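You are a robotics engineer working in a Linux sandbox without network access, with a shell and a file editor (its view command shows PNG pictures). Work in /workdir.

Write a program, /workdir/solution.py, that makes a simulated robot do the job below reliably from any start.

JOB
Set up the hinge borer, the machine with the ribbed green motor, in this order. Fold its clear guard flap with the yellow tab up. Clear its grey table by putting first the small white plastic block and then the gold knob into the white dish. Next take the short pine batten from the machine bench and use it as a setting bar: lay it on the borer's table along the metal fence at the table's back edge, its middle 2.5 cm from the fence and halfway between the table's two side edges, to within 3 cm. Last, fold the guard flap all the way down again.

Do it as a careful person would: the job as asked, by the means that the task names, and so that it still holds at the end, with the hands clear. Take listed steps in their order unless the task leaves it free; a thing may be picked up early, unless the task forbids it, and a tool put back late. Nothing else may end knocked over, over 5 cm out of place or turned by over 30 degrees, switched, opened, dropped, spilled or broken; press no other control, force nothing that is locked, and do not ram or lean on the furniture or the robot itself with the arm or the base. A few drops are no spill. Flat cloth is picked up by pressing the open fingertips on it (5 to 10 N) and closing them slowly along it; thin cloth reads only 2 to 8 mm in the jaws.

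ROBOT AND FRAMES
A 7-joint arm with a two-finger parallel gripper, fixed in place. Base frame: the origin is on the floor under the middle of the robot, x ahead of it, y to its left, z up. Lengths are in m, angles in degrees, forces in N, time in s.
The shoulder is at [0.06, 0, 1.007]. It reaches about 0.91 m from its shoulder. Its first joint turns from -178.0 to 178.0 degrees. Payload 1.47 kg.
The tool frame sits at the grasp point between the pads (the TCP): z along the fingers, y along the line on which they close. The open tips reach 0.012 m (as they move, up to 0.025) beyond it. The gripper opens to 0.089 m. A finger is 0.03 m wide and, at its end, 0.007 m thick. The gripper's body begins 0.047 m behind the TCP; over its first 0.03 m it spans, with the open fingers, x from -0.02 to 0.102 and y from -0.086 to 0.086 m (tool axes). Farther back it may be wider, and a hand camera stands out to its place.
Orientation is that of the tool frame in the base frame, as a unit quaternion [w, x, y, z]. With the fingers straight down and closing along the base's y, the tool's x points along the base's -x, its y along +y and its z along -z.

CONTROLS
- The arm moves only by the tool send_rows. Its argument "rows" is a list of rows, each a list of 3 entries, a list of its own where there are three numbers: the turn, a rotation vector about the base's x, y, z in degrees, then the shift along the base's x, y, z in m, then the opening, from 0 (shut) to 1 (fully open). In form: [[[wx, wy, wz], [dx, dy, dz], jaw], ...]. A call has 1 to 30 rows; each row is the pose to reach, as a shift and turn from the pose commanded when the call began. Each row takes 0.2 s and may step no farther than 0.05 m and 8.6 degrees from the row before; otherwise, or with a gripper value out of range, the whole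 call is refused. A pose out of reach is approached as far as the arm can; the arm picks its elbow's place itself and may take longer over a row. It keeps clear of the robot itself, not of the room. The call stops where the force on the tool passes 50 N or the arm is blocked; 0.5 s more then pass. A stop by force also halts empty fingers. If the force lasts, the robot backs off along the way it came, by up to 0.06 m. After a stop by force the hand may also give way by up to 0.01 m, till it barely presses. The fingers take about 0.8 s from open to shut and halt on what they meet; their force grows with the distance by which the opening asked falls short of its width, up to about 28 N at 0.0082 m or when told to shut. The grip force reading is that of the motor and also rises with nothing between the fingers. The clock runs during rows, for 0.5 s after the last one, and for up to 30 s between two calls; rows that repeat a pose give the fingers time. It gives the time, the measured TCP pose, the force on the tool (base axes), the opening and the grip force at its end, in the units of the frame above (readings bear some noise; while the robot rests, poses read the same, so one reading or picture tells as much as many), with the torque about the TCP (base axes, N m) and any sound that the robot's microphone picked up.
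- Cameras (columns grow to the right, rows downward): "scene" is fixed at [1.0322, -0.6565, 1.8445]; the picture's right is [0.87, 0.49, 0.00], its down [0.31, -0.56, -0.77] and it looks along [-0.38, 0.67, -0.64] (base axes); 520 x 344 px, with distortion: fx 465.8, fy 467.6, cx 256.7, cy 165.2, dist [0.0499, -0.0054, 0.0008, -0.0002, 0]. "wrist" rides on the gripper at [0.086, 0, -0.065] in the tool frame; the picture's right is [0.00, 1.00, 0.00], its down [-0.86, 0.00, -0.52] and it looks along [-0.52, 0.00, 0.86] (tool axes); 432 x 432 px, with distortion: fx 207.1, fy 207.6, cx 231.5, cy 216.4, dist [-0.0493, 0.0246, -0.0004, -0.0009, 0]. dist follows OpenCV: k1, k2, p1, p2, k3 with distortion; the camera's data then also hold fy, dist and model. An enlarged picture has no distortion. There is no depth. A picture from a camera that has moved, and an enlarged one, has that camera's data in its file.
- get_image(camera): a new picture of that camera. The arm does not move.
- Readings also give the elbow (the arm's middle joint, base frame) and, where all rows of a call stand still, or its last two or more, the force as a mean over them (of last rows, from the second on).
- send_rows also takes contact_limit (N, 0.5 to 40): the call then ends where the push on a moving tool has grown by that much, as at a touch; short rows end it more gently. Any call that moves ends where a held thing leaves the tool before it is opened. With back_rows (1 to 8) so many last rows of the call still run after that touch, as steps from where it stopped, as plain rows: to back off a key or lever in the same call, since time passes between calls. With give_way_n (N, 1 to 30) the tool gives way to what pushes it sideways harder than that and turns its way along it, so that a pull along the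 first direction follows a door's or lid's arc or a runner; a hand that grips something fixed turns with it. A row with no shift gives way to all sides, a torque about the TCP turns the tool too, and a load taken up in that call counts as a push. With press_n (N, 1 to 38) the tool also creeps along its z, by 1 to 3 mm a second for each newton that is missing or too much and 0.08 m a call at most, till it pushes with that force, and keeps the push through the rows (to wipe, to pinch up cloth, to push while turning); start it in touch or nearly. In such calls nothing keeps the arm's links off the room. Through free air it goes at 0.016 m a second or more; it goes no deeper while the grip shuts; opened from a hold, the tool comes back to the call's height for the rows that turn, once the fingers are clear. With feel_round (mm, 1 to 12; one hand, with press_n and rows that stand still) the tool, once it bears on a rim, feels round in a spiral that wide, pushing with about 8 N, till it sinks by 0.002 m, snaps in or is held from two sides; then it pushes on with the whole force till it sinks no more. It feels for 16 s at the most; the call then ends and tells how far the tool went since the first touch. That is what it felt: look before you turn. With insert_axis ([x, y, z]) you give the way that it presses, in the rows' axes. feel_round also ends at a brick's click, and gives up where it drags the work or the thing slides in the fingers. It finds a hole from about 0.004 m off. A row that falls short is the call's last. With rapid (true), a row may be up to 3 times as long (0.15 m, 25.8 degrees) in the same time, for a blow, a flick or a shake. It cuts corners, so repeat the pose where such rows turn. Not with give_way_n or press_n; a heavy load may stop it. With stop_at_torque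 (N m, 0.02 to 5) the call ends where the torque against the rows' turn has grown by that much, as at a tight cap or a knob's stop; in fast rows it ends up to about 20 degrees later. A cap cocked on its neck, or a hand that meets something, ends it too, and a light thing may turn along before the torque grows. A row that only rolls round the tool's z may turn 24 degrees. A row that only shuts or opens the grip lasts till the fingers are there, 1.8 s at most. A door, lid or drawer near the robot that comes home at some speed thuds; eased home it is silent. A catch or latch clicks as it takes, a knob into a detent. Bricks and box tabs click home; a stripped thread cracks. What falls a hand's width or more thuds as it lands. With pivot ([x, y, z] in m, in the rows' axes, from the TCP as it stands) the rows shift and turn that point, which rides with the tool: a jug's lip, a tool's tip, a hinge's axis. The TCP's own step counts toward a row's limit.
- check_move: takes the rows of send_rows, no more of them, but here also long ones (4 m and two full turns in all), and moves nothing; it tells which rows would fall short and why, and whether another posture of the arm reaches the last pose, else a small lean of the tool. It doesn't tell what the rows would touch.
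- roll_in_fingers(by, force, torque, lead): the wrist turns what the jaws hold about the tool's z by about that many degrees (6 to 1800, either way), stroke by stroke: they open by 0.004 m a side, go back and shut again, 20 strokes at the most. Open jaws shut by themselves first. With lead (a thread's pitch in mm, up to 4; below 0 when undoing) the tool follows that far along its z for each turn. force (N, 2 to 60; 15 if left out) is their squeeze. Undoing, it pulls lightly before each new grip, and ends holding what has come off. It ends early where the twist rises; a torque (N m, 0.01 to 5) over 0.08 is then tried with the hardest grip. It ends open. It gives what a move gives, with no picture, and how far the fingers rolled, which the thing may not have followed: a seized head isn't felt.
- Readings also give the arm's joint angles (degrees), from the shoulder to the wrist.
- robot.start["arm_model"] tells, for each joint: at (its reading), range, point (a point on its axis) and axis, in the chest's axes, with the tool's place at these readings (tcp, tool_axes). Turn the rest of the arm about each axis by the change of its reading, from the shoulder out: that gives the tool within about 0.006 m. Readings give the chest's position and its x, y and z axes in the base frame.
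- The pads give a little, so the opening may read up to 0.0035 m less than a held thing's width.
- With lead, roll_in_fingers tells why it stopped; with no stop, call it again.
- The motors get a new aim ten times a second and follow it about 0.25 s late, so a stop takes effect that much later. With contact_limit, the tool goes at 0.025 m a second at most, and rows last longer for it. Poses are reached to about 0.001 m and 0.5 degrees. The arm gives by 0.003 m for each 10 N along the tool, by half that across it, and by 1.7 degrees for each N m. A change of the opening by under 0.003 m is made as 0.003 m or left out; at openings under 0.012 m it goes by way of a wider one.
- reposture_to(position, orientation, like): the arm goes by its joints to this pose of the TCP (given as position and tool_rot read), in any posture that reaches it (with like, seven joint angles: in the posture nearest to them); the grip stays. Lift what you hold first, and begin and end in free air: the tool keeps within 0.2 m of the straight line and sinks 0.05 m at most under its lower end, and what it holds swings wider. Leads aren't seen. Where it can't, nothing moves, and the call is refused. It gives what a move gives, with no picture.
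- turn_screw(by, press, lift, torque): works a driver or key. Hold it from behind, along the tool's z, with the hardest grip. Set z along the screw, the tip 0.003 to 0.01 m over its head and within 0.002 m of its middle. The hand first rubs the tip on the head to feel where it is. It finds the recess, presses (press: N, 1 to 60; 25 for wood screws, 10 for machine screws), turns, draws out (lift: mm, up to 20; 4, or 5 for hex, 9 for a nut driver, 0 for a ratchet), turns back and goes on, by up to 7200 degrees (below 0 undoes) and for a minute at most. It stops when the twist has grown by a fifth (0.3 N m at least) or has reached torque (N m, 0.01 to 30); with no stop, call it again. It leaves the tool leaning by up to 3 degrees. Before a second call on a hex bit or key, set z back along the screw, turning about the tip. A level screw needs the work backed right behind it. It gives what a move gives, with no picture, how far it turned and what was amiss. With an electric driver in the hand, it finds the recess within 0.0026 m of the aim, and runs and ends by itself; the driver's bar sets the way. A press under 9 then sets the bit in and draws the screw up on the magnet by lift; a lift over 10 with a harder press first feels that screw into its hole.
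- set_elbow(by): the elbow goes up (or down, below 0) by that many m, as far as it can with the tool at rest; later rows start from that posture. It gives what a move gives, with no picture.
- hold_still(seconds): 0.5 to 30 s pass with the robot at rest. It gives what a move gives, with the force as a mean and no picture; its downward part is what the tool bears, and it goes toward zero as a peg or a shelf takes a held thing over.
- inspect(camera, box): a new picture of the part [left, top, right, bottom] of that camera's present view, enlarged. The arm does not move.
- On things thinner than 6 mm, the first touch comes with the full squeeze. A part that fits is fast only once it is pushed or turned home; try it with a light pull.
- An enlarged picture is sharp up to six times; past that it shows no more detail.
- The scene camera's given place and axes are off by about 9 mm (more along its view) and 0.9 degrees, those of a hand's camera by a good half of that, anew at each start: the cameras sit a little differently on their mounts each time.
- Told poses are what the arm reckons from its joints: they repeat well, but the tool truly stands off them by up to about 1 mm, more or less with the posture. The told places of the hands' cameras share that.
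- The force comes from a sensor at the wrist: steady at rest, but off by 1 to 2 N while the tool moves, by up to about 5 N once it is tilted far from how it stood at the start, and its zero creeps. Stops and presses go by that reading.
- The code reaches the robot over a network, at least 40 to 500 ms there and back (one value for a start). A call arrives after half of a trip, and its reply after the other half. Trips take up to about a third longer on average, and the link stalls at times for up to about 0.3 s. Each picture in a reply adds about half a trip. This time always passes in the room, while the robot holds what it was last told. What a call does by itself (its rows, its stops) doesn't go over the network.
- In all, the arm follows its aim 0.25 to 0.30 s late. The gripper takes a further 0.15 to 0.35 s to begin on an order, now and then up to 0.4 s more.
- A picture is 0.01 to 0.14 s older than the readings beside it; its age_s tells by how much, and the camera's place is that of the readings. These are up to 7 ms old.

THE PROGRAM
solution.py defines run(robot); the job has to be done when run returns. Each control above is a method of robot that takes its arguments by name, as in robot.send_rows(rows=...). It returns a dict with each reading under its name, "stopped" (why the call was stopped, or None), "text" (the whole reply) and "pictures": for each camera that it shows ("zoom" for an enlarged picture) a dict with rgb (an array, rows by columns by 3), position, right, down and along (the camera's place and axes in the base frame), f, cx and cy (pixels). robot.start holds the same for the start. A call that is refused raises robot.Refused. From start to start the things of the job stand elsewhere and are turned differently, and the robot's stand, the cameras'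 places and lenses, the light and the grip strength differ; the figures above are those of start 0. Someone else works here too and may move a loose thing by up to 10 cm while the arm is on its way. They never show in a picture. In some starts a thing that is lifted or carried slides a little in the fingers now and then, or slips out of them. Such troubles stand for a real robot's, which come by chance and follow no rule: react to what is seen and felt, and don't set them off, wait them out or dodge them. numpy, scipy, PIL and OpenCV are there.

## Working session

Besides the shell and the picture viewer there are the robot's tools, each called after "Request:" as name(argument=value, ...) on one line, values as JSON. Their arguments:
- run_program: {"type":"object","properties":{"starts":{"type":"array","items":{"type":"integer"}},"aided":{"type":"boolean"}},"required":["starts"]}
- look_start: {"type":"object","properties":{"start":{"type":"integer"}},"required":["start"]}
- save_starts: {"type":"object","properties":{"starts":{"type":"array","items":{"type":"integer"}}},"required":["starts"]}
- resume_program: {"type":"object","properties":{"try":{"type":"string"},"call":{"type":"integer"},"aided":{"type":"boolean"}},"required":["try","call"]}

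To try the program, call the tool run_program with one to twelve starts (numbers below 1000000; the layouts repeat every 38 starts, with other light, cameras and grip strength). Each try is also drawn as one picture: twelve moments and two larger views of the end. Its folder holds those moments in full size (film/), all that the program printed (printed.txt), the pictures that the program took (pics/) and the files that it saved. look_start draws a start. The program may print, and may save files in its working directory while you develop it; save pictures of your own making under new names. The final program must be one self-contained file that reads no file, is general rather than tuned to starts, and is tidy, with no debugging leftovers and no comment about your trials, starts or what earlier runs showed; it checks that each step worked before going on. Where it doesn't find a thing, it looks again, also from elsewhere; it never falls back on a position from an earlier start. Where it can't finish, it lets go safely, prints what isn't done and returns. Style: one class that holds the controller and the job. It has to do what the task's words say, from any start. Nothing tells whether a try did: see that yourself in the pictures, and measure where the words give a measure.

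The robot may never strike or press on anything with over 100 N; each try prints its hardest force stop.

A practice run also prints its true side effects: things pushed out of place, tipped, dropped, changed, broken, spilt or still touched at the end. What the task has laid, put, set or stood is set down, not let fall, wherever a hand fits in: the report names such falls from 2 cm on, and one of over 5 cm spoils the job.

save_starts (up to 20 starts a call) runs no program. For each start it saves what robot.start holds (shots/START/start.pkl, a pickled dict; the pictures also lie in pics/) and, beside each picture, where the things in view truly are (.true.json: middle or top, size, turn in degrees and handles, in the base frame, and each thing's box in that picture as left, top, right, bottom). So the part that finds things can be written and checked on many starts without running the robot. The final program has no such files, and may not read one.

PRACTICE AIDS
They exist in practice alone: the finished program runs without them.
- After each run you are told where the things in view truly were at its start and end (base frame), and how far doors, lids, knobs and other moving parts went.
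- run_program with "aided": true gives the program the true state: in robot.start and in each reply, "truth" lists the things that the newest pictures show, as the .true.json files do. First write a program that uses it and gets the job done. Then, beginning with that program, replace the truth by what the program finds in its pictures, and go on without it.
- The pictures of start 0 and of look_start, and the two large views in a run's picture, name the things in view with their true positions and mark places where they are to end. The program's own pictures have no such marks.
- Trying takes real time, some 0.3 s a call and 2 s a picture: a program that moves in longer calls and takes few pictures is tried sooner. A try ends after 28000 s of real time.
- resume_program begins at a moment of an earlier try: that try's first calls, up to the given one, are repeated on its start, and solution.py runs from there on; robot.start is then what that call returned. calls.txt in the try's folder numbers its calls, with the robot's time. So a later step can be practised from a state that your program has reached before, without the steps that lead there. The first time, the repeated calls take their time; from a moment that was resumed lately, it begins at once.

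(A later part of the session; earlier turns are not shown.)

Request:
run_program(starts=[9,4,8,5,13,22,29,10], aided=true)

```text
start 9: the program ran to its end; ended at 177 s after 101 calls; force stops 0; side effects: none; picture: runs/011_start9/film.png
truly, at the start (base frame, m): hinge borer guard middle [0.302, 0.514, 1.071], turned to -0.0 degrees (shut 0.0, open 100.0); corner block middle [0.439, 0.446, 0.95], turned 54.0 degrees; trinket dish middle [0.566, 0.013, 0.892], turned -49.0 degrees; pine batten middle [0.552, 0.327, 0.894], turned -135.0 degrees; hinge borer table top [0.295, 0.507, 0.94], turned -45.0 degrees; hinge borer spindle middle [0.35, 0.562, 1.058], turned to 0.0 degrees (shut 0.0, open 360.0); hinge borer head middle [0.407, 0.619, 1.193], slid to -0.0 (shut 0.0, open 0.075); hinge borer switch middle [0.531, 0.454, 1.004], turned to -0.0 degrees (shut 0.0, open 50.0); hinge borer feed lever middle [0.496, 0.478, 1.509], turned to -0.0 degrees (shut 0.0, open 50.0)
truly, at the end (base frame, m): hinge borer guard middle [0.28, 0.492, 1.113], turned to 99.5 degrees (shut 0.0, open 100.0); corner block middle [0.565, 0.0, 0.898], turned -95.0 degrees; trinket dish middle [0.566, 0.011, 0.892], turned -50.0 degrees; door knob middle [0.226, 0.689, 0.952], turned -81.0 degrees; pine batten middle [0.552, 0.327, 0.894], turned -135.0 degrees; hinge borer table top [0.295, 0.507, 0.94], turned -45.0 degrees; hinge borer spindle middle [0.35, 0.562, 1.058], turned to 0.0 degrees (shut 0.0, open 360.0); hinge borer head middle [0.407, 0.619, 1.193], slid to -0.0 (shut 0.0, open 0.075); stay unit middle [-0.059, 0.648, 0.927], turned 135.0 degrees; hinge borer switch middle [0.531, 0.454, 1.004], turned to -0.0 degrees (shut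 0.0, open 50.0); spare bits drawer middle [0.215, 0.487, 0.75], slid to 0.0 (shut 0.0, open 0.338)
truly, parts that move: hinge borer guard turns from 0 (shut) to 100 (open) degrees: -0 at the start, -0 to 99.5 on the way, 99.5 at the end; hinge borer spindle turns from 0 (shut) to 360 (open) degrees: 0 at the start, 0 to 0 on the way, 0 at the end; hinge borer head slides from 0 (shut) to 75 (open) mm: -0 at the start, -0 to -0 on the way, -0 at the end; hinge borer switch turns from 0 (shut) to 50 (open) degrees: -0 at the start, -0 to -0 on the way, -0 at the end; hinge borer feed lever turns from 0 (shut) to 50 (open) degrees: -0 at the start, -0 to -0 on the way, -0 at the end; pillar drill switch turns from 0 (shut) to 50 (open) degrees: -0 at the start, -0 to -0 on the way, -0 at the end; pillar drill guard turns from 0 (shut) to 95 (open) degrees: 90 at the start, 90 to 90 on the way, 90 at the end; pillar drill quill slides from 0 (shut) to 70 (open) mm: -0 at the start, -0 to -0 on the way, -0 at the end
 0.1301  1.1846] z [ 0.67  0.19 -0.72] F [ 1.6 -1.1 -2.7] op 0.0888 0.1 q [82, -15, 4, 115, -25, 42, 39]    
74 send t134 [-0.0893  0.1305  1.1856] z [ 0.67  0.19 -0.72] F [ 1.6 -1.  -2.6] op 0.0888 0.0 q [82, -15, 5, 115, -25, 42, 39]    
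FIND knob [0.0799 0.1775 0.952 ] -126 tilt 0
77 send t139 [-0.0893  0.13    1.1858] z [ 0.67  0.19 -0.72] F [ 1.6 -1.1 -2.7] op 0.0 21.3 q [82, -15, 5, 115, -25, 42, 39]    
78 send t141 [-0.0893  0.13    1.1858] z [ 0.67  0.19 -0.72] F [ 1.6 -1.1 -2.7] op 0.0888 0.1 q [82, -15, 5, 115, -25, 42, 39]    
79 send t143 [-0.0893  0.13    1.1858] z [ 0.67  0.19 -0.72] F [ 1.7 -1.1 -2.6] op 0.0888 0.1 q [82, -15, 5, 115, -25, 42, 39]    
FIND knob [0.0799 0.1775 0.952 ] -126 tilt 0
82 send t148 [-0.0886  0.1299  1.1851] z [ 0.67  0.19 -0.72] F [ 1.4 -1.1 -2.6] op 0.0 15.3 q [82, -15, 4, 115, -24, 42, 38]    
83 send t150 [-0.0886  0.1299  1.185 ] z [ 0.67  0.19 -0.72] F [ 1.6 -1.1 -2.6] op 0.0888 0.1 q [82, -15, 4, 115, -24, 42, 38]    
84 send t151 [-0.0886  0.1299  1.185 ] z [ 0.67  0.19 -0.72] F [ 1.6 -1.3 -2.5] op 0.0888 0.0 q [82, -15, 4, 115, -24, 42, 38]    
FIND knob [0.0799 0.1775 0.952 ] -126 tilt 0
87 send t156 [-0.0887  0.1302  1.1856] z [ 0.67  0.18 -0.72] F [ 1.6 -1.3 -2.6] op 0.0 22.9 q [81, -15, 5, 114, -24, 42, 38]    
88 send t158 [-0.0887  0.1301  1.1855] z [ 0.67  0.18 -0.72] F [ 1.6 -1.3 -2.6] op 0.0888 0.1 q [81, -15, 5, 114, -24, 42, 38]    
89 send t159 [-0.089   0.1306  1.1855] z [ 0.67  0.19 -0.72] F [ 1.1 -1.2 -2.7] op 0.0888 0.1 q [81, -15, 5, 115, -25, 42, 39]    
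FIND knob [0.0799 0.1775 0.952 ] -126 tilt 0
92 send t164 [-0.0889  0.1303  1.1853] z [ 0.67  0.19 -0.72] F [ 1.6 -1.1 -2.5] op 0.0 20.3 q [81, -15, 5, 115, -25, 42, 39]    
93 send t167 [-0.0889  0.1303  1.1853] z [ 0.67  0.19 -0.72] F [ 1.7 -1.  -2.6] op 0.0888 0.1 q [81, -15, 5, 115, -25, 42, 39]    
94 send t168 [-0.0888  0.13    1.1851] z [ 0.67  0.19 -0.72] F [ 1.8 -1.3 -2.6] op 0.0888 0.1 q [81, -15, 5, 115, -24, 42, 38]    
FIND knob [0.0799 0.1775 0.952 ] -126 tilt 0
97 send t173 [-0.089   0.1302  1.1852] z [ 0.67  0.19 -0.72] F [ 1.7 -1.3 -2.6] op 0.0 17.6 q [81, -15, 5, 115, -24, 42, 38]    
98 send t175 [-0.089   0.1302  1.1852] z [ 0.67  0.19 -0.72] F [ 1.8 -1.3 -2.6] op 0.0888 0.0 q [81, -15, 5, 115, -24, 42, 38]    
99 send t176 [-0.0884  0.13    1.1853] z [ 0.67  0.18 -0.72] F [ 1.6 -1.1 -2.8] op 0.0888 0.2 q [81, -15, 5, 114, -25, 42, 38]    
FIND knob [0.0799 0.1775 0.952 ] -126 tilt 0
FAILED the knob is not in the dish

start 4: the program ran to its end; ended at 291 s after 137 calls; force stops 0; side effects: none; picture: runs/011_start4/film.png
truly, at the start (base frame, m): hinge borer guard middle [0.514, -0.302, 1.071], turned to -0.0 degrees (shut 0.0, open 100.0); corner block middle [0.491, -0.38, 0.95], turned -100.0 degrees; trinket dish middle [0.123, -0.532, 0.892], turned -78.0 degrees; door knob middle [0.63, -0.275, 0.952], turned 137.0 degrees; pine batten middle [0.31, -0.699, 0.894], turned 135.0 degrees; hinge borer table top [0.507, -0.295, 0.94], turned -135.0 degrees; hinge borer spindle middle [0.562, -0.35, 1.058], turned to 0.0 degrees (shut 0.0, open 360.0); hinge borer head middle [0.619, -0.407, 1.193], slid to -0.0 (shut 0.0, open 0.075); hinge borer switch middle [0.454, -0.531, 1.004], turned to -0.0 degrees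 (shut 0.0, open 50.0)
truly, at the end (base frame, m): hinge borer guard middle [0.514, -0.302, 1.071], turned to 0.0 degrees (shut 0.0, open 100.0); corner block middle [0.117, -0.539, 0.898], turned -133.0 degrees; trinket dish middle [0.124, -0.529, 0.892], turned -74.0 degrees; door knob middle [0.138, -0.522, 0.9], turned -44.0 degrees; pine batten middle [0.56, -0.347, 0.954], turned -135.0 degrees; hinge borer table top [0.507, -0.295, 0.94], turned -135.0 degrees; hinge borer spindle middle [0.562, -0.35, 1.058], turned to 0.0 degrees (shut 0.0, open 360.0); hinge borer head middle [0.619, -0.407, 1.193], slid to -0.0 (shut 0.0, open 0.075); hinge borer switch middle [0.454, -0.531, 1.004], turned to -0.0 degrees (shut 0.0, open 50.0); spare bits drawer middle [0.487, -0.215, 0.75], slid to 0.0 (shut 0.0, open 0.338); stay unit middle [0.682, 0.025, 0.927], turned 45.0 degrees
truly, parts that move: hinge borer guard turns from 0 (shut) to 100 (open) degrees: -0 at the start, -0 to 99.9 on the way, 0 at the end; hinge borer spindle turns from 0 (shut) to 360 (open) degrees: 0 at the start, 0 to 0 on the way, 0 at the end; hinge borer head slides from 0 (shut) to 75 (open) mm: -0 at the start, -0 to -0 on the way, -0 at the end; hinge borer switch turns from 0 (shut) to 50 (open) degrees: -0 at the start, -0 to -0 on the way, -0 at the end; pillar drill spindle turns from 0 (shut) to 360 (open) degrees: 0 at the start, 0 to 0 on the way, 0 at the end; edge tape drawer slides from 0 (shut) to 338 (open) mm: 0 at the start, 0 to 0 on the way, 0 at the end; spare bits drawer slides from 0 (shut) to 338 (open) mm: 0 at the start, 0 to 0 on the way, 0 at the end; pillar drill guard turns from 0 (shut) to 95 (open) degrees: 90 at the start, 90 to 90 on the way, 90 at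 the end
.   -0.74] F [ 0.3 -0.4 -0.4] op 0.0 15.2 q [11, -28, -8, 141, 131, -47, -14] 0.4   
117 send t243 [-0.1933 -0.0001  0.9919] z [ 0.67  0.   -0.74] F [ 0.6 -0.7 -0.4] op 0.0 15.9 q [8, -26, -5, 148, 126, -40, -5]    
118 send t246 [-0.1703 -0.0001  0.9653] z [ 0.67  0.   -0.74] F [ 0.2 -0.6 -0.4] op 0.0 15.4 q [4, -21, -4, 149, 120, -34, 1]  {'contact_limit': 5}  
119 send t252 [-0.0346 -0.0003  0.9652] z [ 0.79 -0.   -0.62] F [ 0.  -0.8 -0.7] op 0.0 15.6 q [-7, -2, -6, 145, 69, -27, 44]  {'contact_limit': 9}  
120 send t256 [ 0.0342 -0.0002  0.9652] z [ 0.81 -0.   -0.59] F [ 0.  -0.6 -0.3] op 0.0 15.5 q [-10, 8, -10, 136, 54, -24, 55]  {'contact_limit': 9}  
121 send t260 [-0.0191  0.0604  0.9869] z [ 0.81  0.   -0.59] F [ 0.2 -0.6 -0.7] op 0.0 15.6 q [-3, 4, -3, 133, 83, -31, 33]    
122 send t262 [-0.019   0.0605  0.9871] z [ 0.81  0.   -0.59] F [ 1.2 -0.2  1.2] op 0.0887 0.0 q [-3, 4, -3, 133, 84, -31, 33]    
123 send t266 [-0.1056 -0.0158  1.0766] z [ 0.86  0.08 -0.51] F [ 0.4 -0.4 -0.4] op 0.0887 0.0 q [0, -28, -6, 146, 101, -31, -87]    
FIND batten [0.0742 0.0007 0.954 ] -90 tilt 0
126 send t269 [-0.1055 -0.0156  1.0763] z [ 0.86  0.08 -0.51] F [ 0.4 -0.6 -0.5] op 0.072 0.0 q [0, -28, -6, 146, 101, -31, -87]    
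127 repo t271 [-0.1367  0.0856  1.2841] z [ 0.75  0.66 -0.06] F [-0.3 -0.  -0.8] op 0.072 0.1 q [5, -47, -11, 140, 85, -2, -70] 0.9   
128 repo t273 [-0.1397  0.1301  1.291 ] z [ 0.59  0.77 -0.24] F [-0.1 -0.8 -0.6] op 0.072 0.0 q [7, -43, -16, 136, 39, 15, -30] 1.1   
129 repo t275 [-0.125   0.1119  1.2188] z [ 0.58  0.56 -0.6 ] F [-0.1 -0.5 -0.8] op 0.072 0.2 q [7, -40, -21, 133, -3, 32, 8] 0.8   
130 repo t277 [-0.0718  0.0006  1.1681] z [ 0.71  0.01 -0.7 ] F [ 0.1 -0.8 -0.4] op 0.072 0.1 q [7, -36, -26, 130, -46, 47, 47] 2.3   
131 send t279 [-0.0473 -0.0002  1.1438] z [ 0.71 -0.   -0.71] F [ 0.1 -0.6 -0.4] op 0.072 0.1 q [7, -31, -29, 130, -47, 41, 48]  {'contact_limit': 6}  
132 send t281 [-0.0478 -0.0011  1.1436] z [ 0.7  -0.01 -0.71] F [-0.3 -2.3 -0.5] op 0.05 21.4 q [7, -31, -29, 130, -47, 42, 47]    
133 send t286 [-0.0165 -0.0016  1.0622] z [ 0.99 -0.   -0.13] F [-15.6  -8.5   9.8] op 0.05 20.7 q [0, -21, -29, 145, -147, 37, 145]    ['heard: thud']
134 send t288 [-0.0165 -0.0016  1.0622] z [ 0.99 -0.   -0.13] F [ 0.4 -1.1 -0.3] op 0.0715 0.0 q [0, -21, -28, 145, -146, 37, 144]    
135 send t290 [-0.047   0.0011  1.0619] z [ 0.99  0.   -0.14] F [ 0.4 -0.9 -0.5] op 0.0715 0.0 q [-1, -27, -26, 151, -143, 38, 140]    
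GUARD 0.0
DONE

start 8: the program ran to its end; ended at 205 s after 122 calls; force stops 0; side effects: none; picture: runs/011_start8/film.png
truly, at the start (base frame, m): hinge borer guard middle [0.443, -0.443, 1.071], turned to -0.0 degrees (shut 0.0, open 100.0); corner block middle [0.354, -0.633, 0.95], turned -50.0 degrees; trinket dish middle [0.032, -0.664, 0.892], turned 160.0 degrees; door knob middle [0.595, -0.401, 0.952], turned -134.0 degrees; pine batten middle [0.166, -0.623, 0.894], turned 135.0 degrees; hinge borer table top [0.437, -0.437, 0.94], turned -135.0 degrees
truly, at the end (base frame, m): hinge borer guard middle [0.443, -0.443, 1.071], turned to 0.1 degrees (shut 0.0, open 100.0); corner block middle [0.036, -0.667, 0.898], turned -81.0 degrees; trinket dish middle [0.033, -0.657, 0.892], turned 156.0 degrees; door knob middle [0.034, -0.638, 0.9], turned 179.0 degrees; pine batten middle [0.489, -0.489, 0.954], turned 45.0 degrees; hinge borer table top [0.437, -0.437, 0.94], turned -135.0 degrees; hinge borer spindle middle [0.491, -0.491, 1.058], turned to 0.0 degrees (shut 0.0, open 360.0); hinge borer head middle [0.549, -0.549, 1.193], slid to -0.0 (shut 0.0, open 0.075); hinge borer switch middle [0.383, -0.673, 1.004], turned to -0.0 degrees (shut 0.0, open 50.0); spare bits drawer middle [0.416, -0.356, 0.75], slid to 0.0 (shut 0.0, open 0.338); stay unit middle [0.576, -0.081, 0.927], turned 45.0 degrees
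truly, parts that move: hinge borer guard turns from 0 (shut) to 100 (open) degrees: -0 at the start, -0 to 100 on the way, 0.1 at the end; pillar drill guard turns from 0 (shut) to 95 (open) degrees: 90 at the start, 90 to 90 on the way, 90 at the end; hinge borer switch turns from 0 (shut) to 50 (open) degrees: -0 at the start, -0 to -0 on the way, -0 at the end; pillar drill spindle turns from 0 (shut) to 360 (open) degrees: 0 at the start, 0 to 0 on the way, 0 at the end; pillar drill quill slides from 0 (shut) to 70 (open) mm: -0 at the start, -0 to -0 on the way, -0 at the end; pillar drill switch turns from 0 (shut) to 50 (open) degrees: -0 at the start, -0 to -0 on the way, -0 at the end; edge tape drawer slides from 0 (shut) to 338 (open) mm: 0 at the start, 0 to 0 on the way, 0 at the end; hinge borer spindle turns from 0 (shut) to 360 (open) degrees: 0 at the start, 0 to 0 on the way, 0 at the end
20.1 q [24, -82, -54, 149, -75, 78, -45]    
102 send t166 [-0.1692 -0.0005  0.9671] z [ 0.5  -0.   -0.87] F [-0.3  0.1 -0.1] op 0.0 20.8 q [26, -80, -61, 149, -81, 74, -44]  {'contact_limit': 5}  
103 send t172 [-0.0308 -0.0003  0.9651] z [ 0.78  0.   -0.62] F [-0.4  0.2 -0.1] op 0.0 20.5 q [40, -82, -79, 138, -117, 57, -34]  {'contact_limit': 9}  
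104 send t176 [0.0341 0.     0.9645] z [ 0.81 -0.01 -0.59] F [-1.   0.3 -0.2] op 0.0 20.3 q [51, -82, -82, 126, -122, 55, -34]  {'contact_limit': 9}  
105 send t179 [-0.0187  0.0597  0.9877] z [ 0.81 -0.   -0.58] F [-0.2  0.1 -0.4] op 0.0 20.4 q [50, -79, -76, 137, -120, 62, -25]    
106 send t181 [-0.0189  0.0598  0.9879] z [ 0.81  0.   -0.58] F [-0.1 -0.5  1.6] op 0.0884 0.0 q [50, -79, -76, 137, -120, 62, -25]    
107 repo t184 [-0.0578  0.1458  1.0271] z [ 0.71 -0.03 -0.7 ] F [-0.1  0.1 -0.5] op 0.0888 0.0 q [60, -67, -66, 134, -100, 74, 56] 3.9   
108 repo t185 [-0.1004  0.0052  1.1878] z [ 0.7  -0.03 -0.72] F [-0.4  0.2 -0.2] op 0.0888 0.1 q [21, -52, -45, 124, -60, 60, 38] 30.7   
109 repo t186 [-0.1002  0.0053  1.1876] z [ 0.7  -0.03 -0.72] F [-0.   0.4 -0.4] op 0.0888 0.1 q [22, -52, -45, 124, -60, 60, 38] 30.6   
110 repo t187 [-0.1002  0.0053  1.1875] z [ 0.7  -0.03 -0.72] F [-0.2  0.1 -0.1] op 0.0888 0.0 q [22, -52, -45, 124, -60, 60, 38] 30.6   
FIND batten [0.0735 0.     0.954 ] 90 tilt 0
113 send t189 [-0.1002  0.0053  1.1875] z [ 0.7  -0.03 -0.72] F [-0.2  0.5 -0.2] op 0.0716 0.1 q [22, -52, -45, 124, -60, 60, 38]    
114 repo t191 [-0.1082  0.0225  1.2018] z [ 0.7   0.01 -0.71] F [-0.6  0.2 -0.1] op 0.0716 0.0 q [-4, -39, -32, 126, -34, 46, 20] 0.7   
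115 repo t192 [-0.0718 -0.      1.1682] z [ 0.71 -0.   -0.71] F [-0.3 -0.  -0.2] op 0.0716 0.1 q [-28, -26, -19, 128, -11, 32, 2] 0.3   
116 send t194 [-0.0466 -0.0001  1.1439] z [ 0.71 -0.   -0.71] F [-0.5  0.1 -0.1] op 0.0716 0.0 q [-27, -21, -21, 128, -9, 27, 2]  {'contact_limit': 6}  
117 send t196 [-0.0469 -0.0009  1.1438] z [ 0.7  -0.01 -0.71] F [ 0.3 -2.1 -0.3] op 0.0501 28.5 q [-27, -21, -21, 127, -9, 27, 2]    
118 send t200 [-0.0156 -0.0013  1.0639] z [ 0.99  0.   -0.12] F [-10.5  -2.2   9.4] op 0.0501 27.9 q [-25, 9, -31, 146, -14, -58, 10]    ['heard: thud']
119 send t203 [-0.0155 -0.0012  1.0639] z [ 0.99  0.   -0.12] F [-0.4  0.1 -0.2] op 0.0716 0.0 q [-25, 8, -32, 146, -13, -58, 10]    
120 send t204 [-0.0474  0.0004  1.063 ] z [ 0.99  0.01 -0.13] F [-0.5  0.2  0.3] op 0.0716 0.1 q [-24, 2, -32, 153, -14, -58, 7]    
GUARD 0.1
DONE

start 5: the program ran to its end; ended at 233 s after 122 calls; force stops 0; side effects: none; picture: runs/011_start5/film.png
truly, at the start (base frame, m): hinge borer guard middle [0.677, -0.05, 1.071], turned to -0.0 degrees (shut 0.0, open 100.0); corner block middle [0.629, -0.1, 0.95], turned 77.0 degrees; trinket dish middle [0.497, -0.479, 0.892], turned -66.0 degrees; door knob middle [0.655, 0.082, 0.952], turned 86.0 degrees; pine batten middle [0.741, -0.498, 0.894], turned 180.0 degrees; hinge borer table top [0.668, -0.05, 0.94], turned -90.0 degrees
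truly, at the end (base frame, m): hinge borer guard middle [0.677, -0.05, 1.071], turned to 0.0 degrees (shut 0.0, open 100.0); corner block middle [0.503, -0.473, 0.898], turned 44.0 degrees; trinket dish middle [0.495, -0.481, 0.892], turned -66.0 degrees; door knob middle [0.481, -0.489, 0.9], turned 126.0 degrees; pine batten middle [0.741, -0.051, 0.954], turned 90.0 degrees; hinge borer table top [0.668, -0.05, 0.94], turned -90.0 degrees; hinge borer spindle middle [0.745, -0.05, 1.058], turned to 0.0 degrees (shut 0.0, open 360.0); hinge borer head middle [0.826, -0.05, 1.193], slid to -0.0 (shut 0.0, open 0.075); hinge borer switch middle [0.796, -0.255, 1.004], turned to -0.0 degrees (shut 0.0, open 50.0); spare bits drawer middle [0.596, -0.008, 0.75], slid to 0.0 (shut 0.0, open 0.338); stay unit middle [0.527, 0.3, 0.927], turned 90.0 degrees
truly, parts that move: hinge borer guard turns from 0 (shut) to 100 (open) degrees: -0 at the start, -0 to 99.6 on the way, 0 at the end; pillar drill guard turns from 0 (shut) to 95 (open) degrees: 90 at the start, 90 to 90 on the way, 90 at the end; hinge borer switch turns from 0 (shut) to 50 (open) degrees: -0 at the start, -0 to -0 on the way, -0 at the end; pillar drill spindle turns from 0 (shut) to 360 (open) degrees: 0 at the start, 0 to 0 on the way, 0 at the end; pillar drill quill slides from 0 (shut) to 70 (open) mm: -0 at the start, -0 to -0 on the way, -0 at the end; edge tape drawer slides from 0 (shut) to 338 (open) mm: 0 at the start, 0 to 0 on the way, 0 at the end; hinge borer spindle turns from 0 (shut) to 360 (open) degrees: 0 at the start, 0 to 0 on the way, 0 at the end; hinge borer feed lever turns from 0 (shut) to 50 (open) degrees: -0 at the start, -0 to -0 on the way, -0 at the end
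 op 0.0888 0.1 q [-104, -73, 60, 148, 105, 77, -1] 0.4   
100 repo t200 [-0.1004  0.0063  1.1877] z [ 0.69 -0.02 -0.72] F [ 0.2 -0.3  0.1] op 0.0888 0.1 q [-93, -57, 50, 118, 73, 73, -48] 25.8   
101 repo t201 [-0.1002  0.0061  1.1872] z [ 0.69 -0.02 -0.72] F [ 0.1 -0.5 -0.1] op 0.0888 0.0 q [-90, -54, 50, 118, 70, 69, -47] 29.5   
102 repo t202 [-0.1002  0.0058  1.1874] z [ 0.69 -0.03 -0.72] F [ 0.5 -0.2  0. ] op 0.0888 0.1 q [-86, -50, 50, 118, 66, 65, -45] 33.7   
FIND batten [ 0.073 -0.001  0.954] 90 tilt 0
105 send t204 [-0.1002  0.006   1.1875] z [ 0.69 -0.03 -0.72] F [ 0.4 -0.4  0. ] op 0.0715 0.1 q [-86, -50, 50, 118, 67, 65, -45]    
106 send t206 [-0.0721  0.0001  1.1683] z [ 0.71 -0.   -0.71] F [ 0.8 -0.2 -0.5] op 0.0715 0.2 q [-88, -46, 56, 117, 69, 60, -49]    
107 send t209 [-0.0469 -0.0001  1.143 ] z [ 0.71  0.   -0.71] F [ 0.7 -0.4  0.1] op 0.0715 0.0 q [-92, -45, 63, 116, 72, 56, -50]  {'contact_limit': 6}  
108 send t211 [-0.0471  0.0001  1.1428] z [ 0.71  0.01 -0.71] F [0.3 0.2 0. ] op 0.0499 27.2 q [-92, -45, 63, 116, 72, 56, -50]    
109 send t215 [-0.0176  0.0002  1.066 ] z [ 0.99 -0.   -0.17] F [-15.9   5.2  10.7] op 0.0499 27.1 q [-94, -52, 80, 133, 150, 45, -106]    
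110 send t218 [-0.0178  0.0002  1.0659] z [ 0.99  0.   -0.16] F [ 0.7 -0.2  0.4] op 0.0715 0.1 q [-94, -53, 79, 134, 150, 46, -106]    
111 send t219 [-0.0456 -0.0001  1.0656] z [ 0.98  0.   -0.2 ] F [ 0.5 -0.5 -0.4] op 0.0715 0.2 q [-88, -52, 74, 138, 145, 45, -104]    
GUARD 3.8
114 send t221 [-0.0456 -0.0001  1.0656] z [ 0.98 -0.   -0.2 ] F [ 0.8 -0.5 -0.6] op 0.0715 0.0 q [-88, -52, 74, 138, 145, 45, -104]    
115 send t222 [-0.0551  0.      1.0681] z [ 0.97  0.   -0.23] F [ 0.6 -0.3 -0.4] op 0.0715 0.1 q [-86, -52, 72, 139, 141, 44, -102]    
116 send t224 [-0.0211  0.      1.0618] z [ 0.97  0.   -0.23] F [ 0.6 -0.5 -0.2] op 0.0715 0.0 q [-93, -51, 78, 133, 143, 43, -103]  {'contact_limit': 6}  
117 send t226 [-0.0209  0.0001  1.0617] z [ 0.97  0.   -0.23] F [ 0.3 -0.1 -0.1] op 0.0499 26.7 q [-94, -51, 78, 133, 143, 43, -103]    
118 send t228 [-0.0175  0.0004  1.0603] z [ 0.98  0.   -0.2 ] F [-21.    5.9   6.8] op 0.0499 26.8 q [-95, -52, 80, 133, 147, 44, -105]    ['heard: thud']
119 send t230 [-0.0174  0.0004  1.0603] z [ 0.98  0.   -0.2 ] F [ 0.7 -0.3  0. ] op 0.0715 0.1 q [-94, -52, 80, 133, 147, 44, -105]    
120 send t232 [-0.0438 -0.0003  1.0647] z [ 0.98  0.   -0.2 ] F [ 0.6 -0.3  0. ] op 0.0715 0.1 q [-89, -52, 75, 138, 145, 45, -104]    
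GUARD 0.0
DONE

start 13: the program ran to its end; ended at 330 s after 161 calls; force stops 0; side effects: none; picture: runs/011_start13/film.png
truly, at the start (base frame, m): hinge borer guard middle [0.655, -0.302, 1.071], turned to -0.0 degrees (shut 0.0, open 100.0); corner block middle [0.537, -0.383, 0.95], turned -57.0 degrees; trinket dish middle [0.245, -0.48, 0.892], turned -20.0 degrees; door knob middle [0.768, -0.115, 0.952], turned -152.0 degrees; pine batten middle [0.373, -0.446, 0.894], turned 135.0 degrees; hinge borer table top [0.649, -0.295, 0.94], turned -135.0 degrees
truly, at the end (base frame, m): hinge borer guard middle [0.655, -0.302, 1.071], turned to 0.0 degrees (shut 0.0, open 100.0); corner block middle [0.24, -0.486, 0.898], turned -108.0 degrees; trinket dish middle [0.243, -0.477, 0.892], turned -19.0 degrees; door knob middle [0.249, -0.462, 0.9], turned 165.0 degrees; pine batten middle [0.701, -0.346, 0.954], turned 45.0 degrees; hinge borer table top [0.649, -0.295, 0.94], turned -135.0 degrees; hinge borer head middle [0.761, -0.407, 1.193], slid to -0.0 (shut 0.0, open 0.075); hinge borer switch middle [0.595, -0.531, 1.004], turned to -0.0 degrees (shut 0.0, open 50.0); spare bits drawer middle [0.628, -0.215, 0.75], slid to 0.0 (shut 0.0, open 0.338); stay unit middle [0.782, 0.066, 0.927], turned 45.0 degrees
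truly, parts that move: hinge borer guard turns from 0 (shut) to 100 (open) degrees: -0 at the start, -0 to 100 on the way, 0 at the end; hinge borer switch turns from 0 (shut) to 50 (open) degrees: -0 at the start, -0 to -0 on the way, -0 at the end; hinge borer head slides from 0 (shut) to 75 (open) mm: -0 at the start, -0 to -0 on the way, -0 at the end; pillar drill guard turns from 0 (shut) to 95 (open) degrees: 90 at the start, 90 to 90 on the way, 90 at the end; hinge borer feed lever turns from 0 (shut) to 50 (open) degrees: -0 at the start, -0 to -0 on the way, -0 at the end; pillar drill quill slides from 0 (shut) to 70 (open) mm: -0 at the start, -0 to -0 on the way, -0 at the end; pillar drill switch turns from 0 (shut) to 50 (open) degrees: -0 at the start, -0 to -0 on the way, -0 at the end; edge tape drawer slides from 0 (shut) to 338 (open) mm: 0 at the start, 0 to 0 on the way, 0 at the end
1192] z [ 0.68  0.13 -0.72] F [-0.   0.1 -0.4] op 0.0 18.0 q [-11, -42, -2, 146, -26, 37, 36]    
140 send t285 [-0.2009  0.0004  1.0269] z [ 0.79  0.   -0.61] F [0.2 0.1 0.1] op 0.0 18.0 q [-15, -23, 0, 146, -70, 25, -2]    
142 send t287 [-0.2016 -0.0009  0.9859] z [ 0.78 -0.   -0.62] F [ 0.3  0.  -0.2] op 0.0 18.1 q [-18, -19, 2, 147, -81, 22, 9]    
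143 send t290 [-0.173   0.0006  0.965 ] z [ 0.79 -0.   -0.62] F [-0.   0.1 -0.4] op 0.0 17.5 q [-20, -11, 1, 142, -90, 21, 18]  {'contact_limit': 5}  
144 send t296 [-0.0349 -0.0006  0.9648] z [ 0.81  0.   -0.59] F [ 0.6  0.4 -0.4] op 0.0 18.0 q [-24, 12, -3, 117, -95, 14, 17]  {'contact_limit': 9}  
145 send t300 [0.0332 0.0006 0.9646] z [ 0.81 -0.   -0.59] F [ 0.2  0.2 -0.1] op 0.0 18.3 q [-26, 23, -3, 104, -86, 12, 7]  {'contact_limit': 9}  
146 send t303 [-0.0187  0.0597  0.9873] z [ 0.81 -0.   -0.59] F [ 0.1  0.2 -0.6] op 0.0 17.9 q [-20, 16, 0, 110, -81, 20, 6]    
147 send t305 [-0.0187  0.0595  0.9878] z [ 0.81 -0.   -0.59] F [0.9 0.5 1.8] op 0.0884 0.0 q [-20, 16, 0, 110, -81, 20, 6]    
148 repo t307 [-0.1417  0.1963  1.0513] z [ 0.71  0.4  -0.58] F [-0.1  0.2 -0.5] op 0.0888 0.0 q [-15, 5, 6, 119, -66, 6, 37] 1.2   
149 repo t309 [-0.1039 -0.026   1.0769] z [ 0.85  0.12 -0.52] F [ 0.1  0.  -0.1] op 0.0888 0.0 q [-27, -12, -4, 132, -82, 5, 85] 3.3   
FIND batten [0.0728 0.0007 0.954 ] 90 tilt 0
152 send t311 [-0.1039 -0.0257  1.0769] z [ 0.85  0.12 -0.52] F [ 0.2 -0.1 -0.1] op 0.0716 0.0 q [-27, -12, -4, 132, -82, 5, 85]    
153 repo t314 [-0.1471  0.1295  1.1985] z [ 0.83  0.19 -0.53] F [-0.   0.3 -0.3] op 0.0716 0.0 q [-12, -11, 6, 115, -47, 30, 72] 1.6   
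154 repo t316 [-0.0721 -0.0001  1.1684] z [ 0.71  0.   -0.7 ] F [-0.   0.3  0. ] op 0.0716 0.0 q [-15, -6, -5, 109, -30, 38, 42] 3.5   
155 send t318 [-0.0472  0.0004  1.1435] z [ 0.7   0.   -0.71] F [-0.1  0.3  0. ] op 0.0716 0.1 q [-16, -1, -6, 108, -29, 35, 42]  {'contact_limit': 6}  
156 send t320 [-0.0474 -0.      1.1436] z [ 0.7  -0.   -0.71] F [-0.1 -2.5 -0.1] op 0.05 21.8 q [-16, -1, -6, 108, -29, 35, 42]    
157 send t324 [-0.0152 -0.0001  1.0638] z [ 0.99  0.   -0.12] F [-12.   -5.4   8.1] op 0.05 21.7 q [-19, 6, -3, 119, -137, 36, 146]    ['heard: thud']
158 send t328 [-0.0148 -0.0016  1.0638] z [ 0.99 -0.   -0.13] F [ 0.1  0.1 -0.3] op 0.0716 0.1 q [-19, 6, -3, 119, -136, 35, 145]    
159 send t329 [-0.0468  0.0003  1.0617] z [ 0.99 -0.   -0.13] F [-0.1  0.4  0.1] op 0.0716 0.1 q [-18, 1, -2, 126, -135, 37, 145]    
GUARD 0.0
DONE

start 22: the program ran to its end; ended at 365 s after 235 calls; force stops 0; side effects: none; picture: runs/011_start22/film.png
truly, at the start (base frame, m): hinge borer guard middle [0.627, 0.0, 1.071], turned to -0.0 degrees (shut 0.0, open 100.0); corner block middle [0.587, -0.047, 0.95], turned -118.0 degrees; trinket dish middle [0.439, -0.489, 0.892], turned 108.0 degrees; door knob middle [0.681, 0.033, 0.952], turned 32.0 degrees; pine batten middle [0.724, -0.365, 0.894], turned 180.0 degrees; hinge borer table top [0.618, 0.0, 0.94], turned -90.0 degrees
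truly, at the end (base frame, m): hinge borer guard middle [0.596, 0.0, 1.113], turned to 99.7 degrees (shut 0.0, open 100.0); corner block middle [0.423, -0.497, 0.898], turned -155.0 degrees; trinket dish middle [0.439, -0.489, 0.892], turned 109.0 degrees; door knob middle [0.443, -0.484, 0.9], turned 21.0 degrees; pine batten middle [0.724, -0.365, 0.894], turned 180.0 degrees; hinge borer table top [0.618, 0.0, 0.94], turned -90.0 degrees; edge tape drawer middle [0.546, -0.493, 0.75], slid to 0.0 (shut 0.0, open 0.338)
truly, parts that move: hinge borer guard turns from 0 (shut) to 100 (open) degrees: -0 at the start, -0 to 99.8 on the way, 99.7 at the end; hinge borer switch turns from 0 (shut) to 50 (open) degrees: -0 at the start, -0 to -0 on the way, -0 at the end; pillar drill spindle turns from 0 (shut) to 360 (open) degrees: 0 at the start, 0 to 0 on the way, 0 at the end; edge tape drawer slides from 0 (shut) to 338 (open) mm: 0 at the start, 0 to 0 on the way, 0 at the end; hinge borer head slides from 0 (shut) to 75 (open) mm: -0 at the start, -0 to -0 on the way, -0 at the end; spare bits drawer slides from 0 (shut) to 338 (open) mm: 0 at the start, 0 to 0 on the way, 0 at the end; hinge borer spindle turns from 0 (shut) to 360 (open) degrees: 0 at the start, 0 to 0 on the way, 0 at the end
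alse
212 send t329 [ 0.0274 -0.0902  1.0139] z [ 0.18  0.67 -0.72] F [ 0.8 -0.5  1.3] op 0.0889 0.1 q [-23, 26, -2, 83, 44, 83, 69]    
213 repo t330 [-0.099  -0.2809  1.2977] z [ 0.57 -0.08 -0.82] F [ 0.4  0.  -0.1] op 0.0889 0.0 q [-24, -4, -13, 80, 16, 73, 85] 9.3   
214 repo t332 [-0.0741 -0.1657  1.2173] z [ 0.63 -0.06 -0.78] F [0.2 0.  1.1] op 0.0889 0.1 q [-14, -19, -7, 111, 11, 50, 39] 0.9   
215 repo t334 [-0.1034 -0.0396  1.1176] z [ 0.69 -0.03 -0.72] F [0.2 0.  1.2] op 0.0889 0.1 q [-6, -34, 0, 142, 5, 27, -7] 0.7   
FIND knob [ 0.04  -0.045  0.952] 36 tilt 0
TAKE knob h75/p44/r180 (0.026, 0.05)
218 send t337 [-0.1033 -0.0395  1.1177] z [ 0.69 -0.03 -0.72] F [0.1 0.  1.4] op 0.05 0.0 q [-6, -34, 0, 143, 5, 27, -7]    
219 repo t338 [-0.1192 -0.1958  1.0797] z [ 0.49  0.1  -0.86] F [ 0.1 -0.3  0.2] op 0.05 0.1 q [-23, -17, -8, 125, 23, 51, 24] 0.7   
220 repo t340 [-0.1684 -0.3214  1.0764] z [ 0.53  0.33 -0.78] F [ 0.  -0.1  0.6] op 0.05 0.1 q [-34, 0, -22, 107, 40, 76, 55] 7.5   
221 repo t341 [ 0.0282 -0.0886  1.0125] z [ 0.17  0.67 -0.72] F [ 0.4 -0.4  0.8] op 0.05 0.0 q [-24, 26, 0, 83, 44, 83, 70] 0.9   
223 send t343 [ 0.0269 -0.0921  0.9742] z [ 0.19  0.67 -0.72] F [ 0.3 -0.9  1.3] op 0.05 0.2 q [-24, 27, 0, 87, 45, 79, 66]    
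225 send t346 [ 0.0385 -0.0517  0.9716] z [ 0.18  0.67 -0.72] F [ 0.6 -0.5  1.4] op 0.05 0.0 q [-21, 27, 1, 89, 45, 75, 69]  {'contact_limit': 5}  
226 send t348 [ 0.0385 -0.0522  0.972 ] z [ 0.18  0.67 -0.72] F [ 0.1 -0.9  3.7] op 0.0274 27.8 q [-21, 27, 1, 89, 45, 75, 68]    
TOOK True
227 send t351 [ 0.0278 -0.0904  1.0128] z [ 0.18  0.67 -0.72] F [ 0.2 -0.3  0.6] op 0.0266 28.0 q [-24, 26, 0, 83, 44, 83, 70]    
228 send t356 [-0.165  -0.4854  0.972 ] z [ 0.59  0.36 -0.72] F [0.1 0.  0.7] op 0.0266 28.3 q [-54, 35, -18, 77, 53, 85, 66]    
230 send t358 [-0.1658 -0.4858  0.9312] z [ 0.59  0.36 -0.73] F [-0.1 -0.1  2. ] op 0.0266 28.2 q [-53, 37, -17, 80, 54, 81, 63]    
231 send t360 [-0.1663 -0.4865  0.9237] z [ 0.59  0.36 -0.73] F [-0.4 -0.6  2.3] op 0.0266 27.7 q [-53, 37, -17, 81, 54, 80, 62]  {'contact_limit': 3} stopped in row 6: the force on the tool changed by as much a 
232 send t362 [-0.1656 -0.485   0.9235] z [ 0.59  0.36 -0.73] F [ 0.5 -0.2  1.2] op 0.0385 0.1 q [-53, 37, -17, 81, 54, 80, 62]    
233 send t364 [-0.1658 -0.4854  0.994 ] z [ 0.59  0.36 -0.73] F [0.3 0.  0.7] op 0.0385 0.1 q [-54, 34, -18, 75, 52, 86, 69]    
FIND knob [-0.175 -0.484  0.9  ] 21 tilt 0
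FAILED the knob is not in the dish

start 29: the program ran to its end; ended at 299 s after 171 calls; force stops 0; side effects: none; picture: runs/011_start29/film.png
truly, at the start (base frame, m): hinge borer guard middle [0.577, -0.05, 1.071], turned to -0.0 degrees (shut 0.0, open 100.0); corner block middle [0.582, -0.206, 0.95], turned -130.0 degrees; trinket dish middle [0.405, -0.639, 0.892], turned 166.0 degrees; door knob middle [0.626, 0.105, 0.952], turned -10.0 degrees; pine batten middle [0.666, -0.48, 0.894], turned 180.0 degrees; hinge borer table top [0.568, -0.05, 0.94], turned -90.0 degrees; hinge borer head middle [0.726, -0.05, 1.193], slid to -0.0 (shut 0.0, open 0.075); hinge borer switch middle [0.696, -0.255, 1.004], turned to -0.0 degrees (shut 0.0, open 50.0)
truly, at the end (base frame, m): hinge borer guard middle [0.577, -0.05, 1.071], turned to -0.0 degrees (shut 0.0, open 100.0); corner block middle [0.422, -0.633, 0.898], turned -170.0 degrees; trinket dish middle [0.407, -0.634, 0.892], turned 172.0 degrees; door knob middle [0.391, -0.631, 0.9], turned -50.0 degrees; pine batten middle [0.641, -0.053, 0.954], turned 90.0 degrees; hinge borer table top [0.568, -0.05, 0.94], turned -90.0 degrees; hinge borer head middle [0.726, -0.05, 1.193], slid to -0.0 (shut 0.0, open 0.075); hinge borer switch middle [0.696, -0.255, 1.004], turned to -0.0 degrees (shut 0.0, open 50.0); spare bits drawer middle [0.496, -0.008, 0.75], slid to 0.0 (shut 0.0, open 0.338); stay unit middle [0.421, 0.3, 0.927], turned 90.0 degrees
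truly, parts that move: hinge borer guard turns from 0 (shut) to 100 (open) degrees: -0 at the start, -0 to 99.5 on the way, -0 at the end; hinge borer head slides from 0 (shut) to 75 (open) mm: -0 at the start, -0 to -0 on the way, -0 at the end; hinge borer switch turns from 0 (shut) to 50 (open) degrees: -0 at the start, -0 to -0 on the way, -0 at the end; pillar drill guard turns from 0 (shut) to 95 (open) degrees: 90 at the start, 90 to 90 on the way, 90 at the end; pillar drill spindle turns from 0 (shut) to 360 (open) degrees: 0 at the start, 0 to 0 on the way, 0 at the end; pillar drill quill slides from 0 (shut) to 70 (open) mm: -0 at the start, -0 to -0 on the way, -0 at the end; pillar drill switch turns from 0 (shut) to 50 (open) degrees: -0 at the start, -0 to -0 on the way, -0 at the end; edge tape drawer slides from 0 (shut) to 338 (open) mm: 0 at the start, 0 to 0 on the way, 0 at the end
, -25, 146, 135, -46, -49] 0.6   
151 send t259 [-0.1938 -0.0008  0.992 ] z [ 0.67  0.   -0.74] F [-0.7  0.3  0.3] op 0.0 22.4 q [39, -49, -25, 153, 132, -39, -46]    
152 send t261 [-0.1713 -0.0015  0.9649] z [ 0.67  0.   -0.74] F [-0.5  0.4  0.6] op 0.0 22.8 q [37, -42, -26, 154, 127, -30, -41]  {'contact_limit': 5}  
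153 send t268 [-0.035  -0.0007  0.9652] z [ 0.79  0.   -0.61] F [-0.6  0.2  0. ] op 0.0 22.3 q [-6, -12, 7, 140, 133, 1, -42]  {'contact_limit': 9}  
154 send t272 [ 0.0338 -0.0006  0.9643] z [ 0.81  0.   -0.59] F [-0.7  0.4 -0.7] op 0.0 22.9 q [-11, 1, 11, 126, 140, 1, -51]  {'contact_limit': 9}  
155 send t275 [-0.0185  0.058   0.9879] z [ 0.81 -0.   -0.58] F [-0.5 -0.2  0.2] op 0.0 23.0 q [-21, -11, 27, 133, 157, -4, -60]    
156 send t277 [-0.0183  0.0584  0.9879] z [ 0.81 -0.   -0.59] F [0.4 0.2 1.7] op 0.0884 0.1 q [-21, -11, 27, 133, 157, -4, -60]    
157 repo t280 [-0.1062  0.007   1.0768] z [ 0.86 -0.04 -0.51] F [-0.4  0.8 -0.1] op 0.0889 0.1 q [17, -36, -8, 143, 134, -19, -133] 9.3   
158 repo t280 [-0.1064  0.0067  1.0769] z [ 0.86 -0.04 -0.51] F [-0.5  0.3 -0.2] op 0.0889 0.0 q [17, -36, -8, 143, 134, -20, -133] 9.2   
159 repo t281 [-0.1064  0.0067  1.0768] z [ 0.86 -0.04 -0.51] F [-0.3  0.6 -0.1] op 0.0889 0.2 q [17, -36, -8, 143, 134, -20, -133] 9.2   
FIND batten [ 0.073 -0.003  0.954] 90 tilt 0
162 send t283 [-0.1064  0.0067  1.0769] z [ 0.86 -0.04 -0.51] F [-0.6  0.6 -0.1] op 0.0715 0.1 q [17, -36, -8, 143, 134, -20, -133]    
163 repo t286 [-0.0743  0.0755  1.2883] z [ 0.95  0.13 -0.28] F [-0.5  0.9 -0.5] op 0.0715 0.0 q [43, -35, -16, 113, 134, -34, -134] 0.9   
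164 repo t287 [-0.0721  0.0003  1.1685] z [ 0.71  0.   -0.7 ] F [ 0.1  0.9 -0.1] op 0.0715 0.0 q [67, -29, -46, 105, 140, -55, -152] 0.6   
165 send t289 [-0.0474 -0.0003  1.1426] z [ 0.71 -0.01 -0.71] F [0.  0.6 0.4] op 0.0715 0.1 q [70, -26, -52, 106, 140, -50, -152]  {'contact_limit': 6}  
166 send t291 [-0.0474  0.0006  1.1423] z [ 0.71 -0.   -0.71] F [-1.2  2.6  0.1] op 0.0499 28.2 q [70, -26, -52, 106, 140, -50, -152]    
167 send t295 [-0.0196  0.0002  1.0674] z [ 0.97  0.   -0.23] F [-25.6   7.3   9.9] op 0.0499 27.8 q [-26, -26, 20, 145, 152, 21, -147]    
168 send t297 [-0.0123 -0.0033  1.0605] z [ 0.96 -0.   -0.27] F [-4.8 -0.8  1.5] op 0.0724 1.2 q [-26, -23, 20, 142, 150, 18, -146]    ['heard: thud']
169 send t299 [-0.0444 -0.001   1.0688] z [ 0.96  0.   -0.27] F [-0.3  0.4  0. ] op 0.0715 0.1 q [-22, -30, 17, 148, 145, 16, -140]    
GUARD -0.0
DONE

start 10: the program ran to its end; ended at 256 s after 123 calls; force stops 0; side effects: none; picture: runs/011_start10/film.png
truly, at the start (base frame, m): hinge borer guard middle [0.627, 0.0, 1.071], turned to -0.0 degrees (shut 0.0, open 100.0); corner block middle [0.513, -0.082, 0.95], turned -31.0 degrees; trinket dish middle [0.44, -0.521, 0.892], turned 17.0 degrees; door knob middle [0.699, 0.014, 0.952], turned -45.0 degrees; pine batten middle [0.652, -0.324, 0.894], turned -180.0 degrees; hinge borer table top [0.617, 0.0, 0.94], turned -90.0 degrees
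truly, at the end (base frame, m): hinge borer guard middle [0.626, 0.0, 1.071], turned to 0.2 degrees (shut 0.0, open 100.0); corner block middle [0.445, -0.532, 0.898], turned -75.0 degrees; trinket dish middle [0.441, -0.521, 0.892], turned 19.0 degrees; door knob middle [0.438, -0.506, 0.9], turned -69.0 degrees; pine batten middle [0.691, 0.0, 0.954], turned 90.0 degrees; hinge borer table top [0.617, 0.0, 0.94], turned -90.0 degrees; hinge borer spindle middle [0.695, 0.0, 1.058], turned to 0.0 degrees (shut 0.0, open 360.0); hinge borer head middle [0.776, 0.0, 1.193], slid to -0.0 (shut 0.0, open 0.075); hinge borer switch middle [0.747, -0.205, 1.004], turned to -0.0 degrees (shut 0.0, open 50.0); spare bits drawer middle [0.546, 0.043, 0.75], slid to 0.0 (shut 0.0, open 0.338); stay unit middle [0.458, 0.35, 0.927], turned 90.0 degrees
truly, parts that move: hinge borer guard turns from 0 (shut) to 100 (open) degrees: -0 at the start, -0 to 100 on the way, 0.2 at the end; hinge borer switch turns from 0 (shut) to 50 (open) degrees: -0 at the start, -0 to -0 on the way, -0 at the end; pillar drill guard turns from 0 (shut) to 95 (open) degrees: 90 at the start, 90 to 90 on the way, 90 at the end; pillar drill spindle turns from 0 (shut) to 360 (open) degrees: 0 at the start, 0 to 0 on the way, 0 at the end; hinge borer spindle turns from 0 (shut) to 360 (open) degrees: 0 at the start, 0 to 0 on the way, 0 at the end; pillar drill quill slides from 0 (shut) to 70 (open) mm: -0 at the start, -0 to -0 on the way, -0 at the end; pillar drill switch turns from 0 (shut) to 50 (open) degrees: -0 at the start, -0 to -0 on the way, -0 at the end; hinge borer head slides from 0 (shut) to 75 (open) mm: -0 at the start, -0 to -0 on the way, -0 at the end
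  0.1  0.3] op 0.0 20.3 q [81, -84, -45, 146, -72, 90, -37]    
103 send t213 [-0.1858  0.0009  0.9976] z [ 0.5   0.   -0.87] F [ 0.  -0.1 -0.3] op 0.0 19.5 q [78, -87, -50, 152, -77, 87, -36]    
104 send t216 [-0.1672 -0.0003  0.9682] z [ 0.5   0.   -0.86] F [-0.1  0.  -0.1] op 0.0 19.7 q [79, -87, -57, 153, -84, 84, -36]  {'contact_limit': 5}  
105 send t223 [-0.021   0.0002  0.9642] z [ 0.79  0.   -0.61] F [-0.3  0.  -0.1] op 0.0 20.4 q [91, -88, -77, 142, -122, 66, -30]  {'contact_limit': 9}  
106 send t226 [ 0.0338 -0.0002  0.9651] z [ 0.81 -0.   -0.59] F [-0.3 -0.2 -0.1] op 0.0 20.6 q [99, -87, -79, 132, -126, 64, -30]  {'contact_limit': 9}  
107 send t229 [-0.0183 -0.0598  0.9876] z [ 0.81 -0.   -0.59] F [-0.1  0.  -0.2] op 0.0 20.2 q [83, -89, -75, 140, -118, 61, -39]    
108 send t232 [-0.0184 -0.0598  0.9878] z [ 0.81 -0.   -0.59] F [-0.1 -0.2  1.9] op 0.0889 0.0 q [83, -89, -75, 140, -118, 61, -39]    
109 repo t234 [-0.0409 -0.0692  1.0925] z [ 0.75 -0.05 -0.65] F [-0.1 -0.1 -0.1] op 0.0889 0.0 q [80, -73, -60, 132, -92, 64, 4] 4.5   
110 repo t235 [-0.1007  0.0002  1.188 ] z [ 0.7   0.   -0.72] F [-0.2 -0.1 -0.1] op 0.0889 0.0 q [67, -53, -41, 126, -59, 62, 40] 15.1   
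111 repo t236 [-0.0998 -0.0004  1.1876] z [ 0.7  -0.   -0.72] F [ 0.  -0.2 -0.2] op 0.0889 0.0 q [67, -53, -41, 126, -59, 62, 40] 14.9   
112 repo t238 [-0.0998 -0.0004  1.1876] z [ 0.7  -0.   -0.72] F [ 0.  -0.2 -0.2] op 0.0889 0.0 q [67, -53, -41, 126, -59, 62, 40] 14.9   
FIND batten [0.074 0.    0.954] 90 tilt 0
115 send t240 [-0.0998 -0.0004  1.1876] z [ 0.7  -0.   -0.72] F [ 0.  -0.2 -0.2] op 0.0717 0.0 q [67, -53, -41, 126, -59, 62, 40]    
116 send t242 [-0.0721 -0.0003  1.1678] z [ 0.7  -0.   -0.71] F [ 0.   0.2 -0.2] op 0.0717 0.1 q [69, -50, -46, 126, -61, 56, 42]    
117 send t244 [-0.0473  0.0007  1.1438] z [ 0.71  0.   -0.7 ] F [ 0.  -0.3  0.4] op 0.0717 0.0 q [72, -47, -52, 126, -65, 51, 43]  {'contact_limit': 6}  
118 send t246 [-0.0468 -0.0002  1.1438] z [ 0.71  0.   -0.7 ] F [-0.5 -2.4  0.1] op 0.05 28.0 q [72, -47, -53, 126, -65, 51, 43]    
119 send t251 [-0.0151 -0.0001  1.0642] z [ 0.98 -0.   -0.19] F [-11.2  -3.4   9.3] op 0.05 28.0 q [78, -56, -73, 142, -149, 39, 103]    
120 send t254 [-0.0154 -0.0002  1.0642] z [ 0.98 -0.   -0.19] F [-0.1 -0.2  0. ] op 0.0717 0.0 q [78, -56, -73, 142, -149, 39, 103]    
121 send t255 [-0.0463  0.0008  1.0654] z [ 0.98  0.01 -0.21] F [ 0.  -0.2 -0.2] op 0.0717 0.1 q [70, -57, -68, 147, -145, 37, 100]    
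GUARD 0.2
DONE
```

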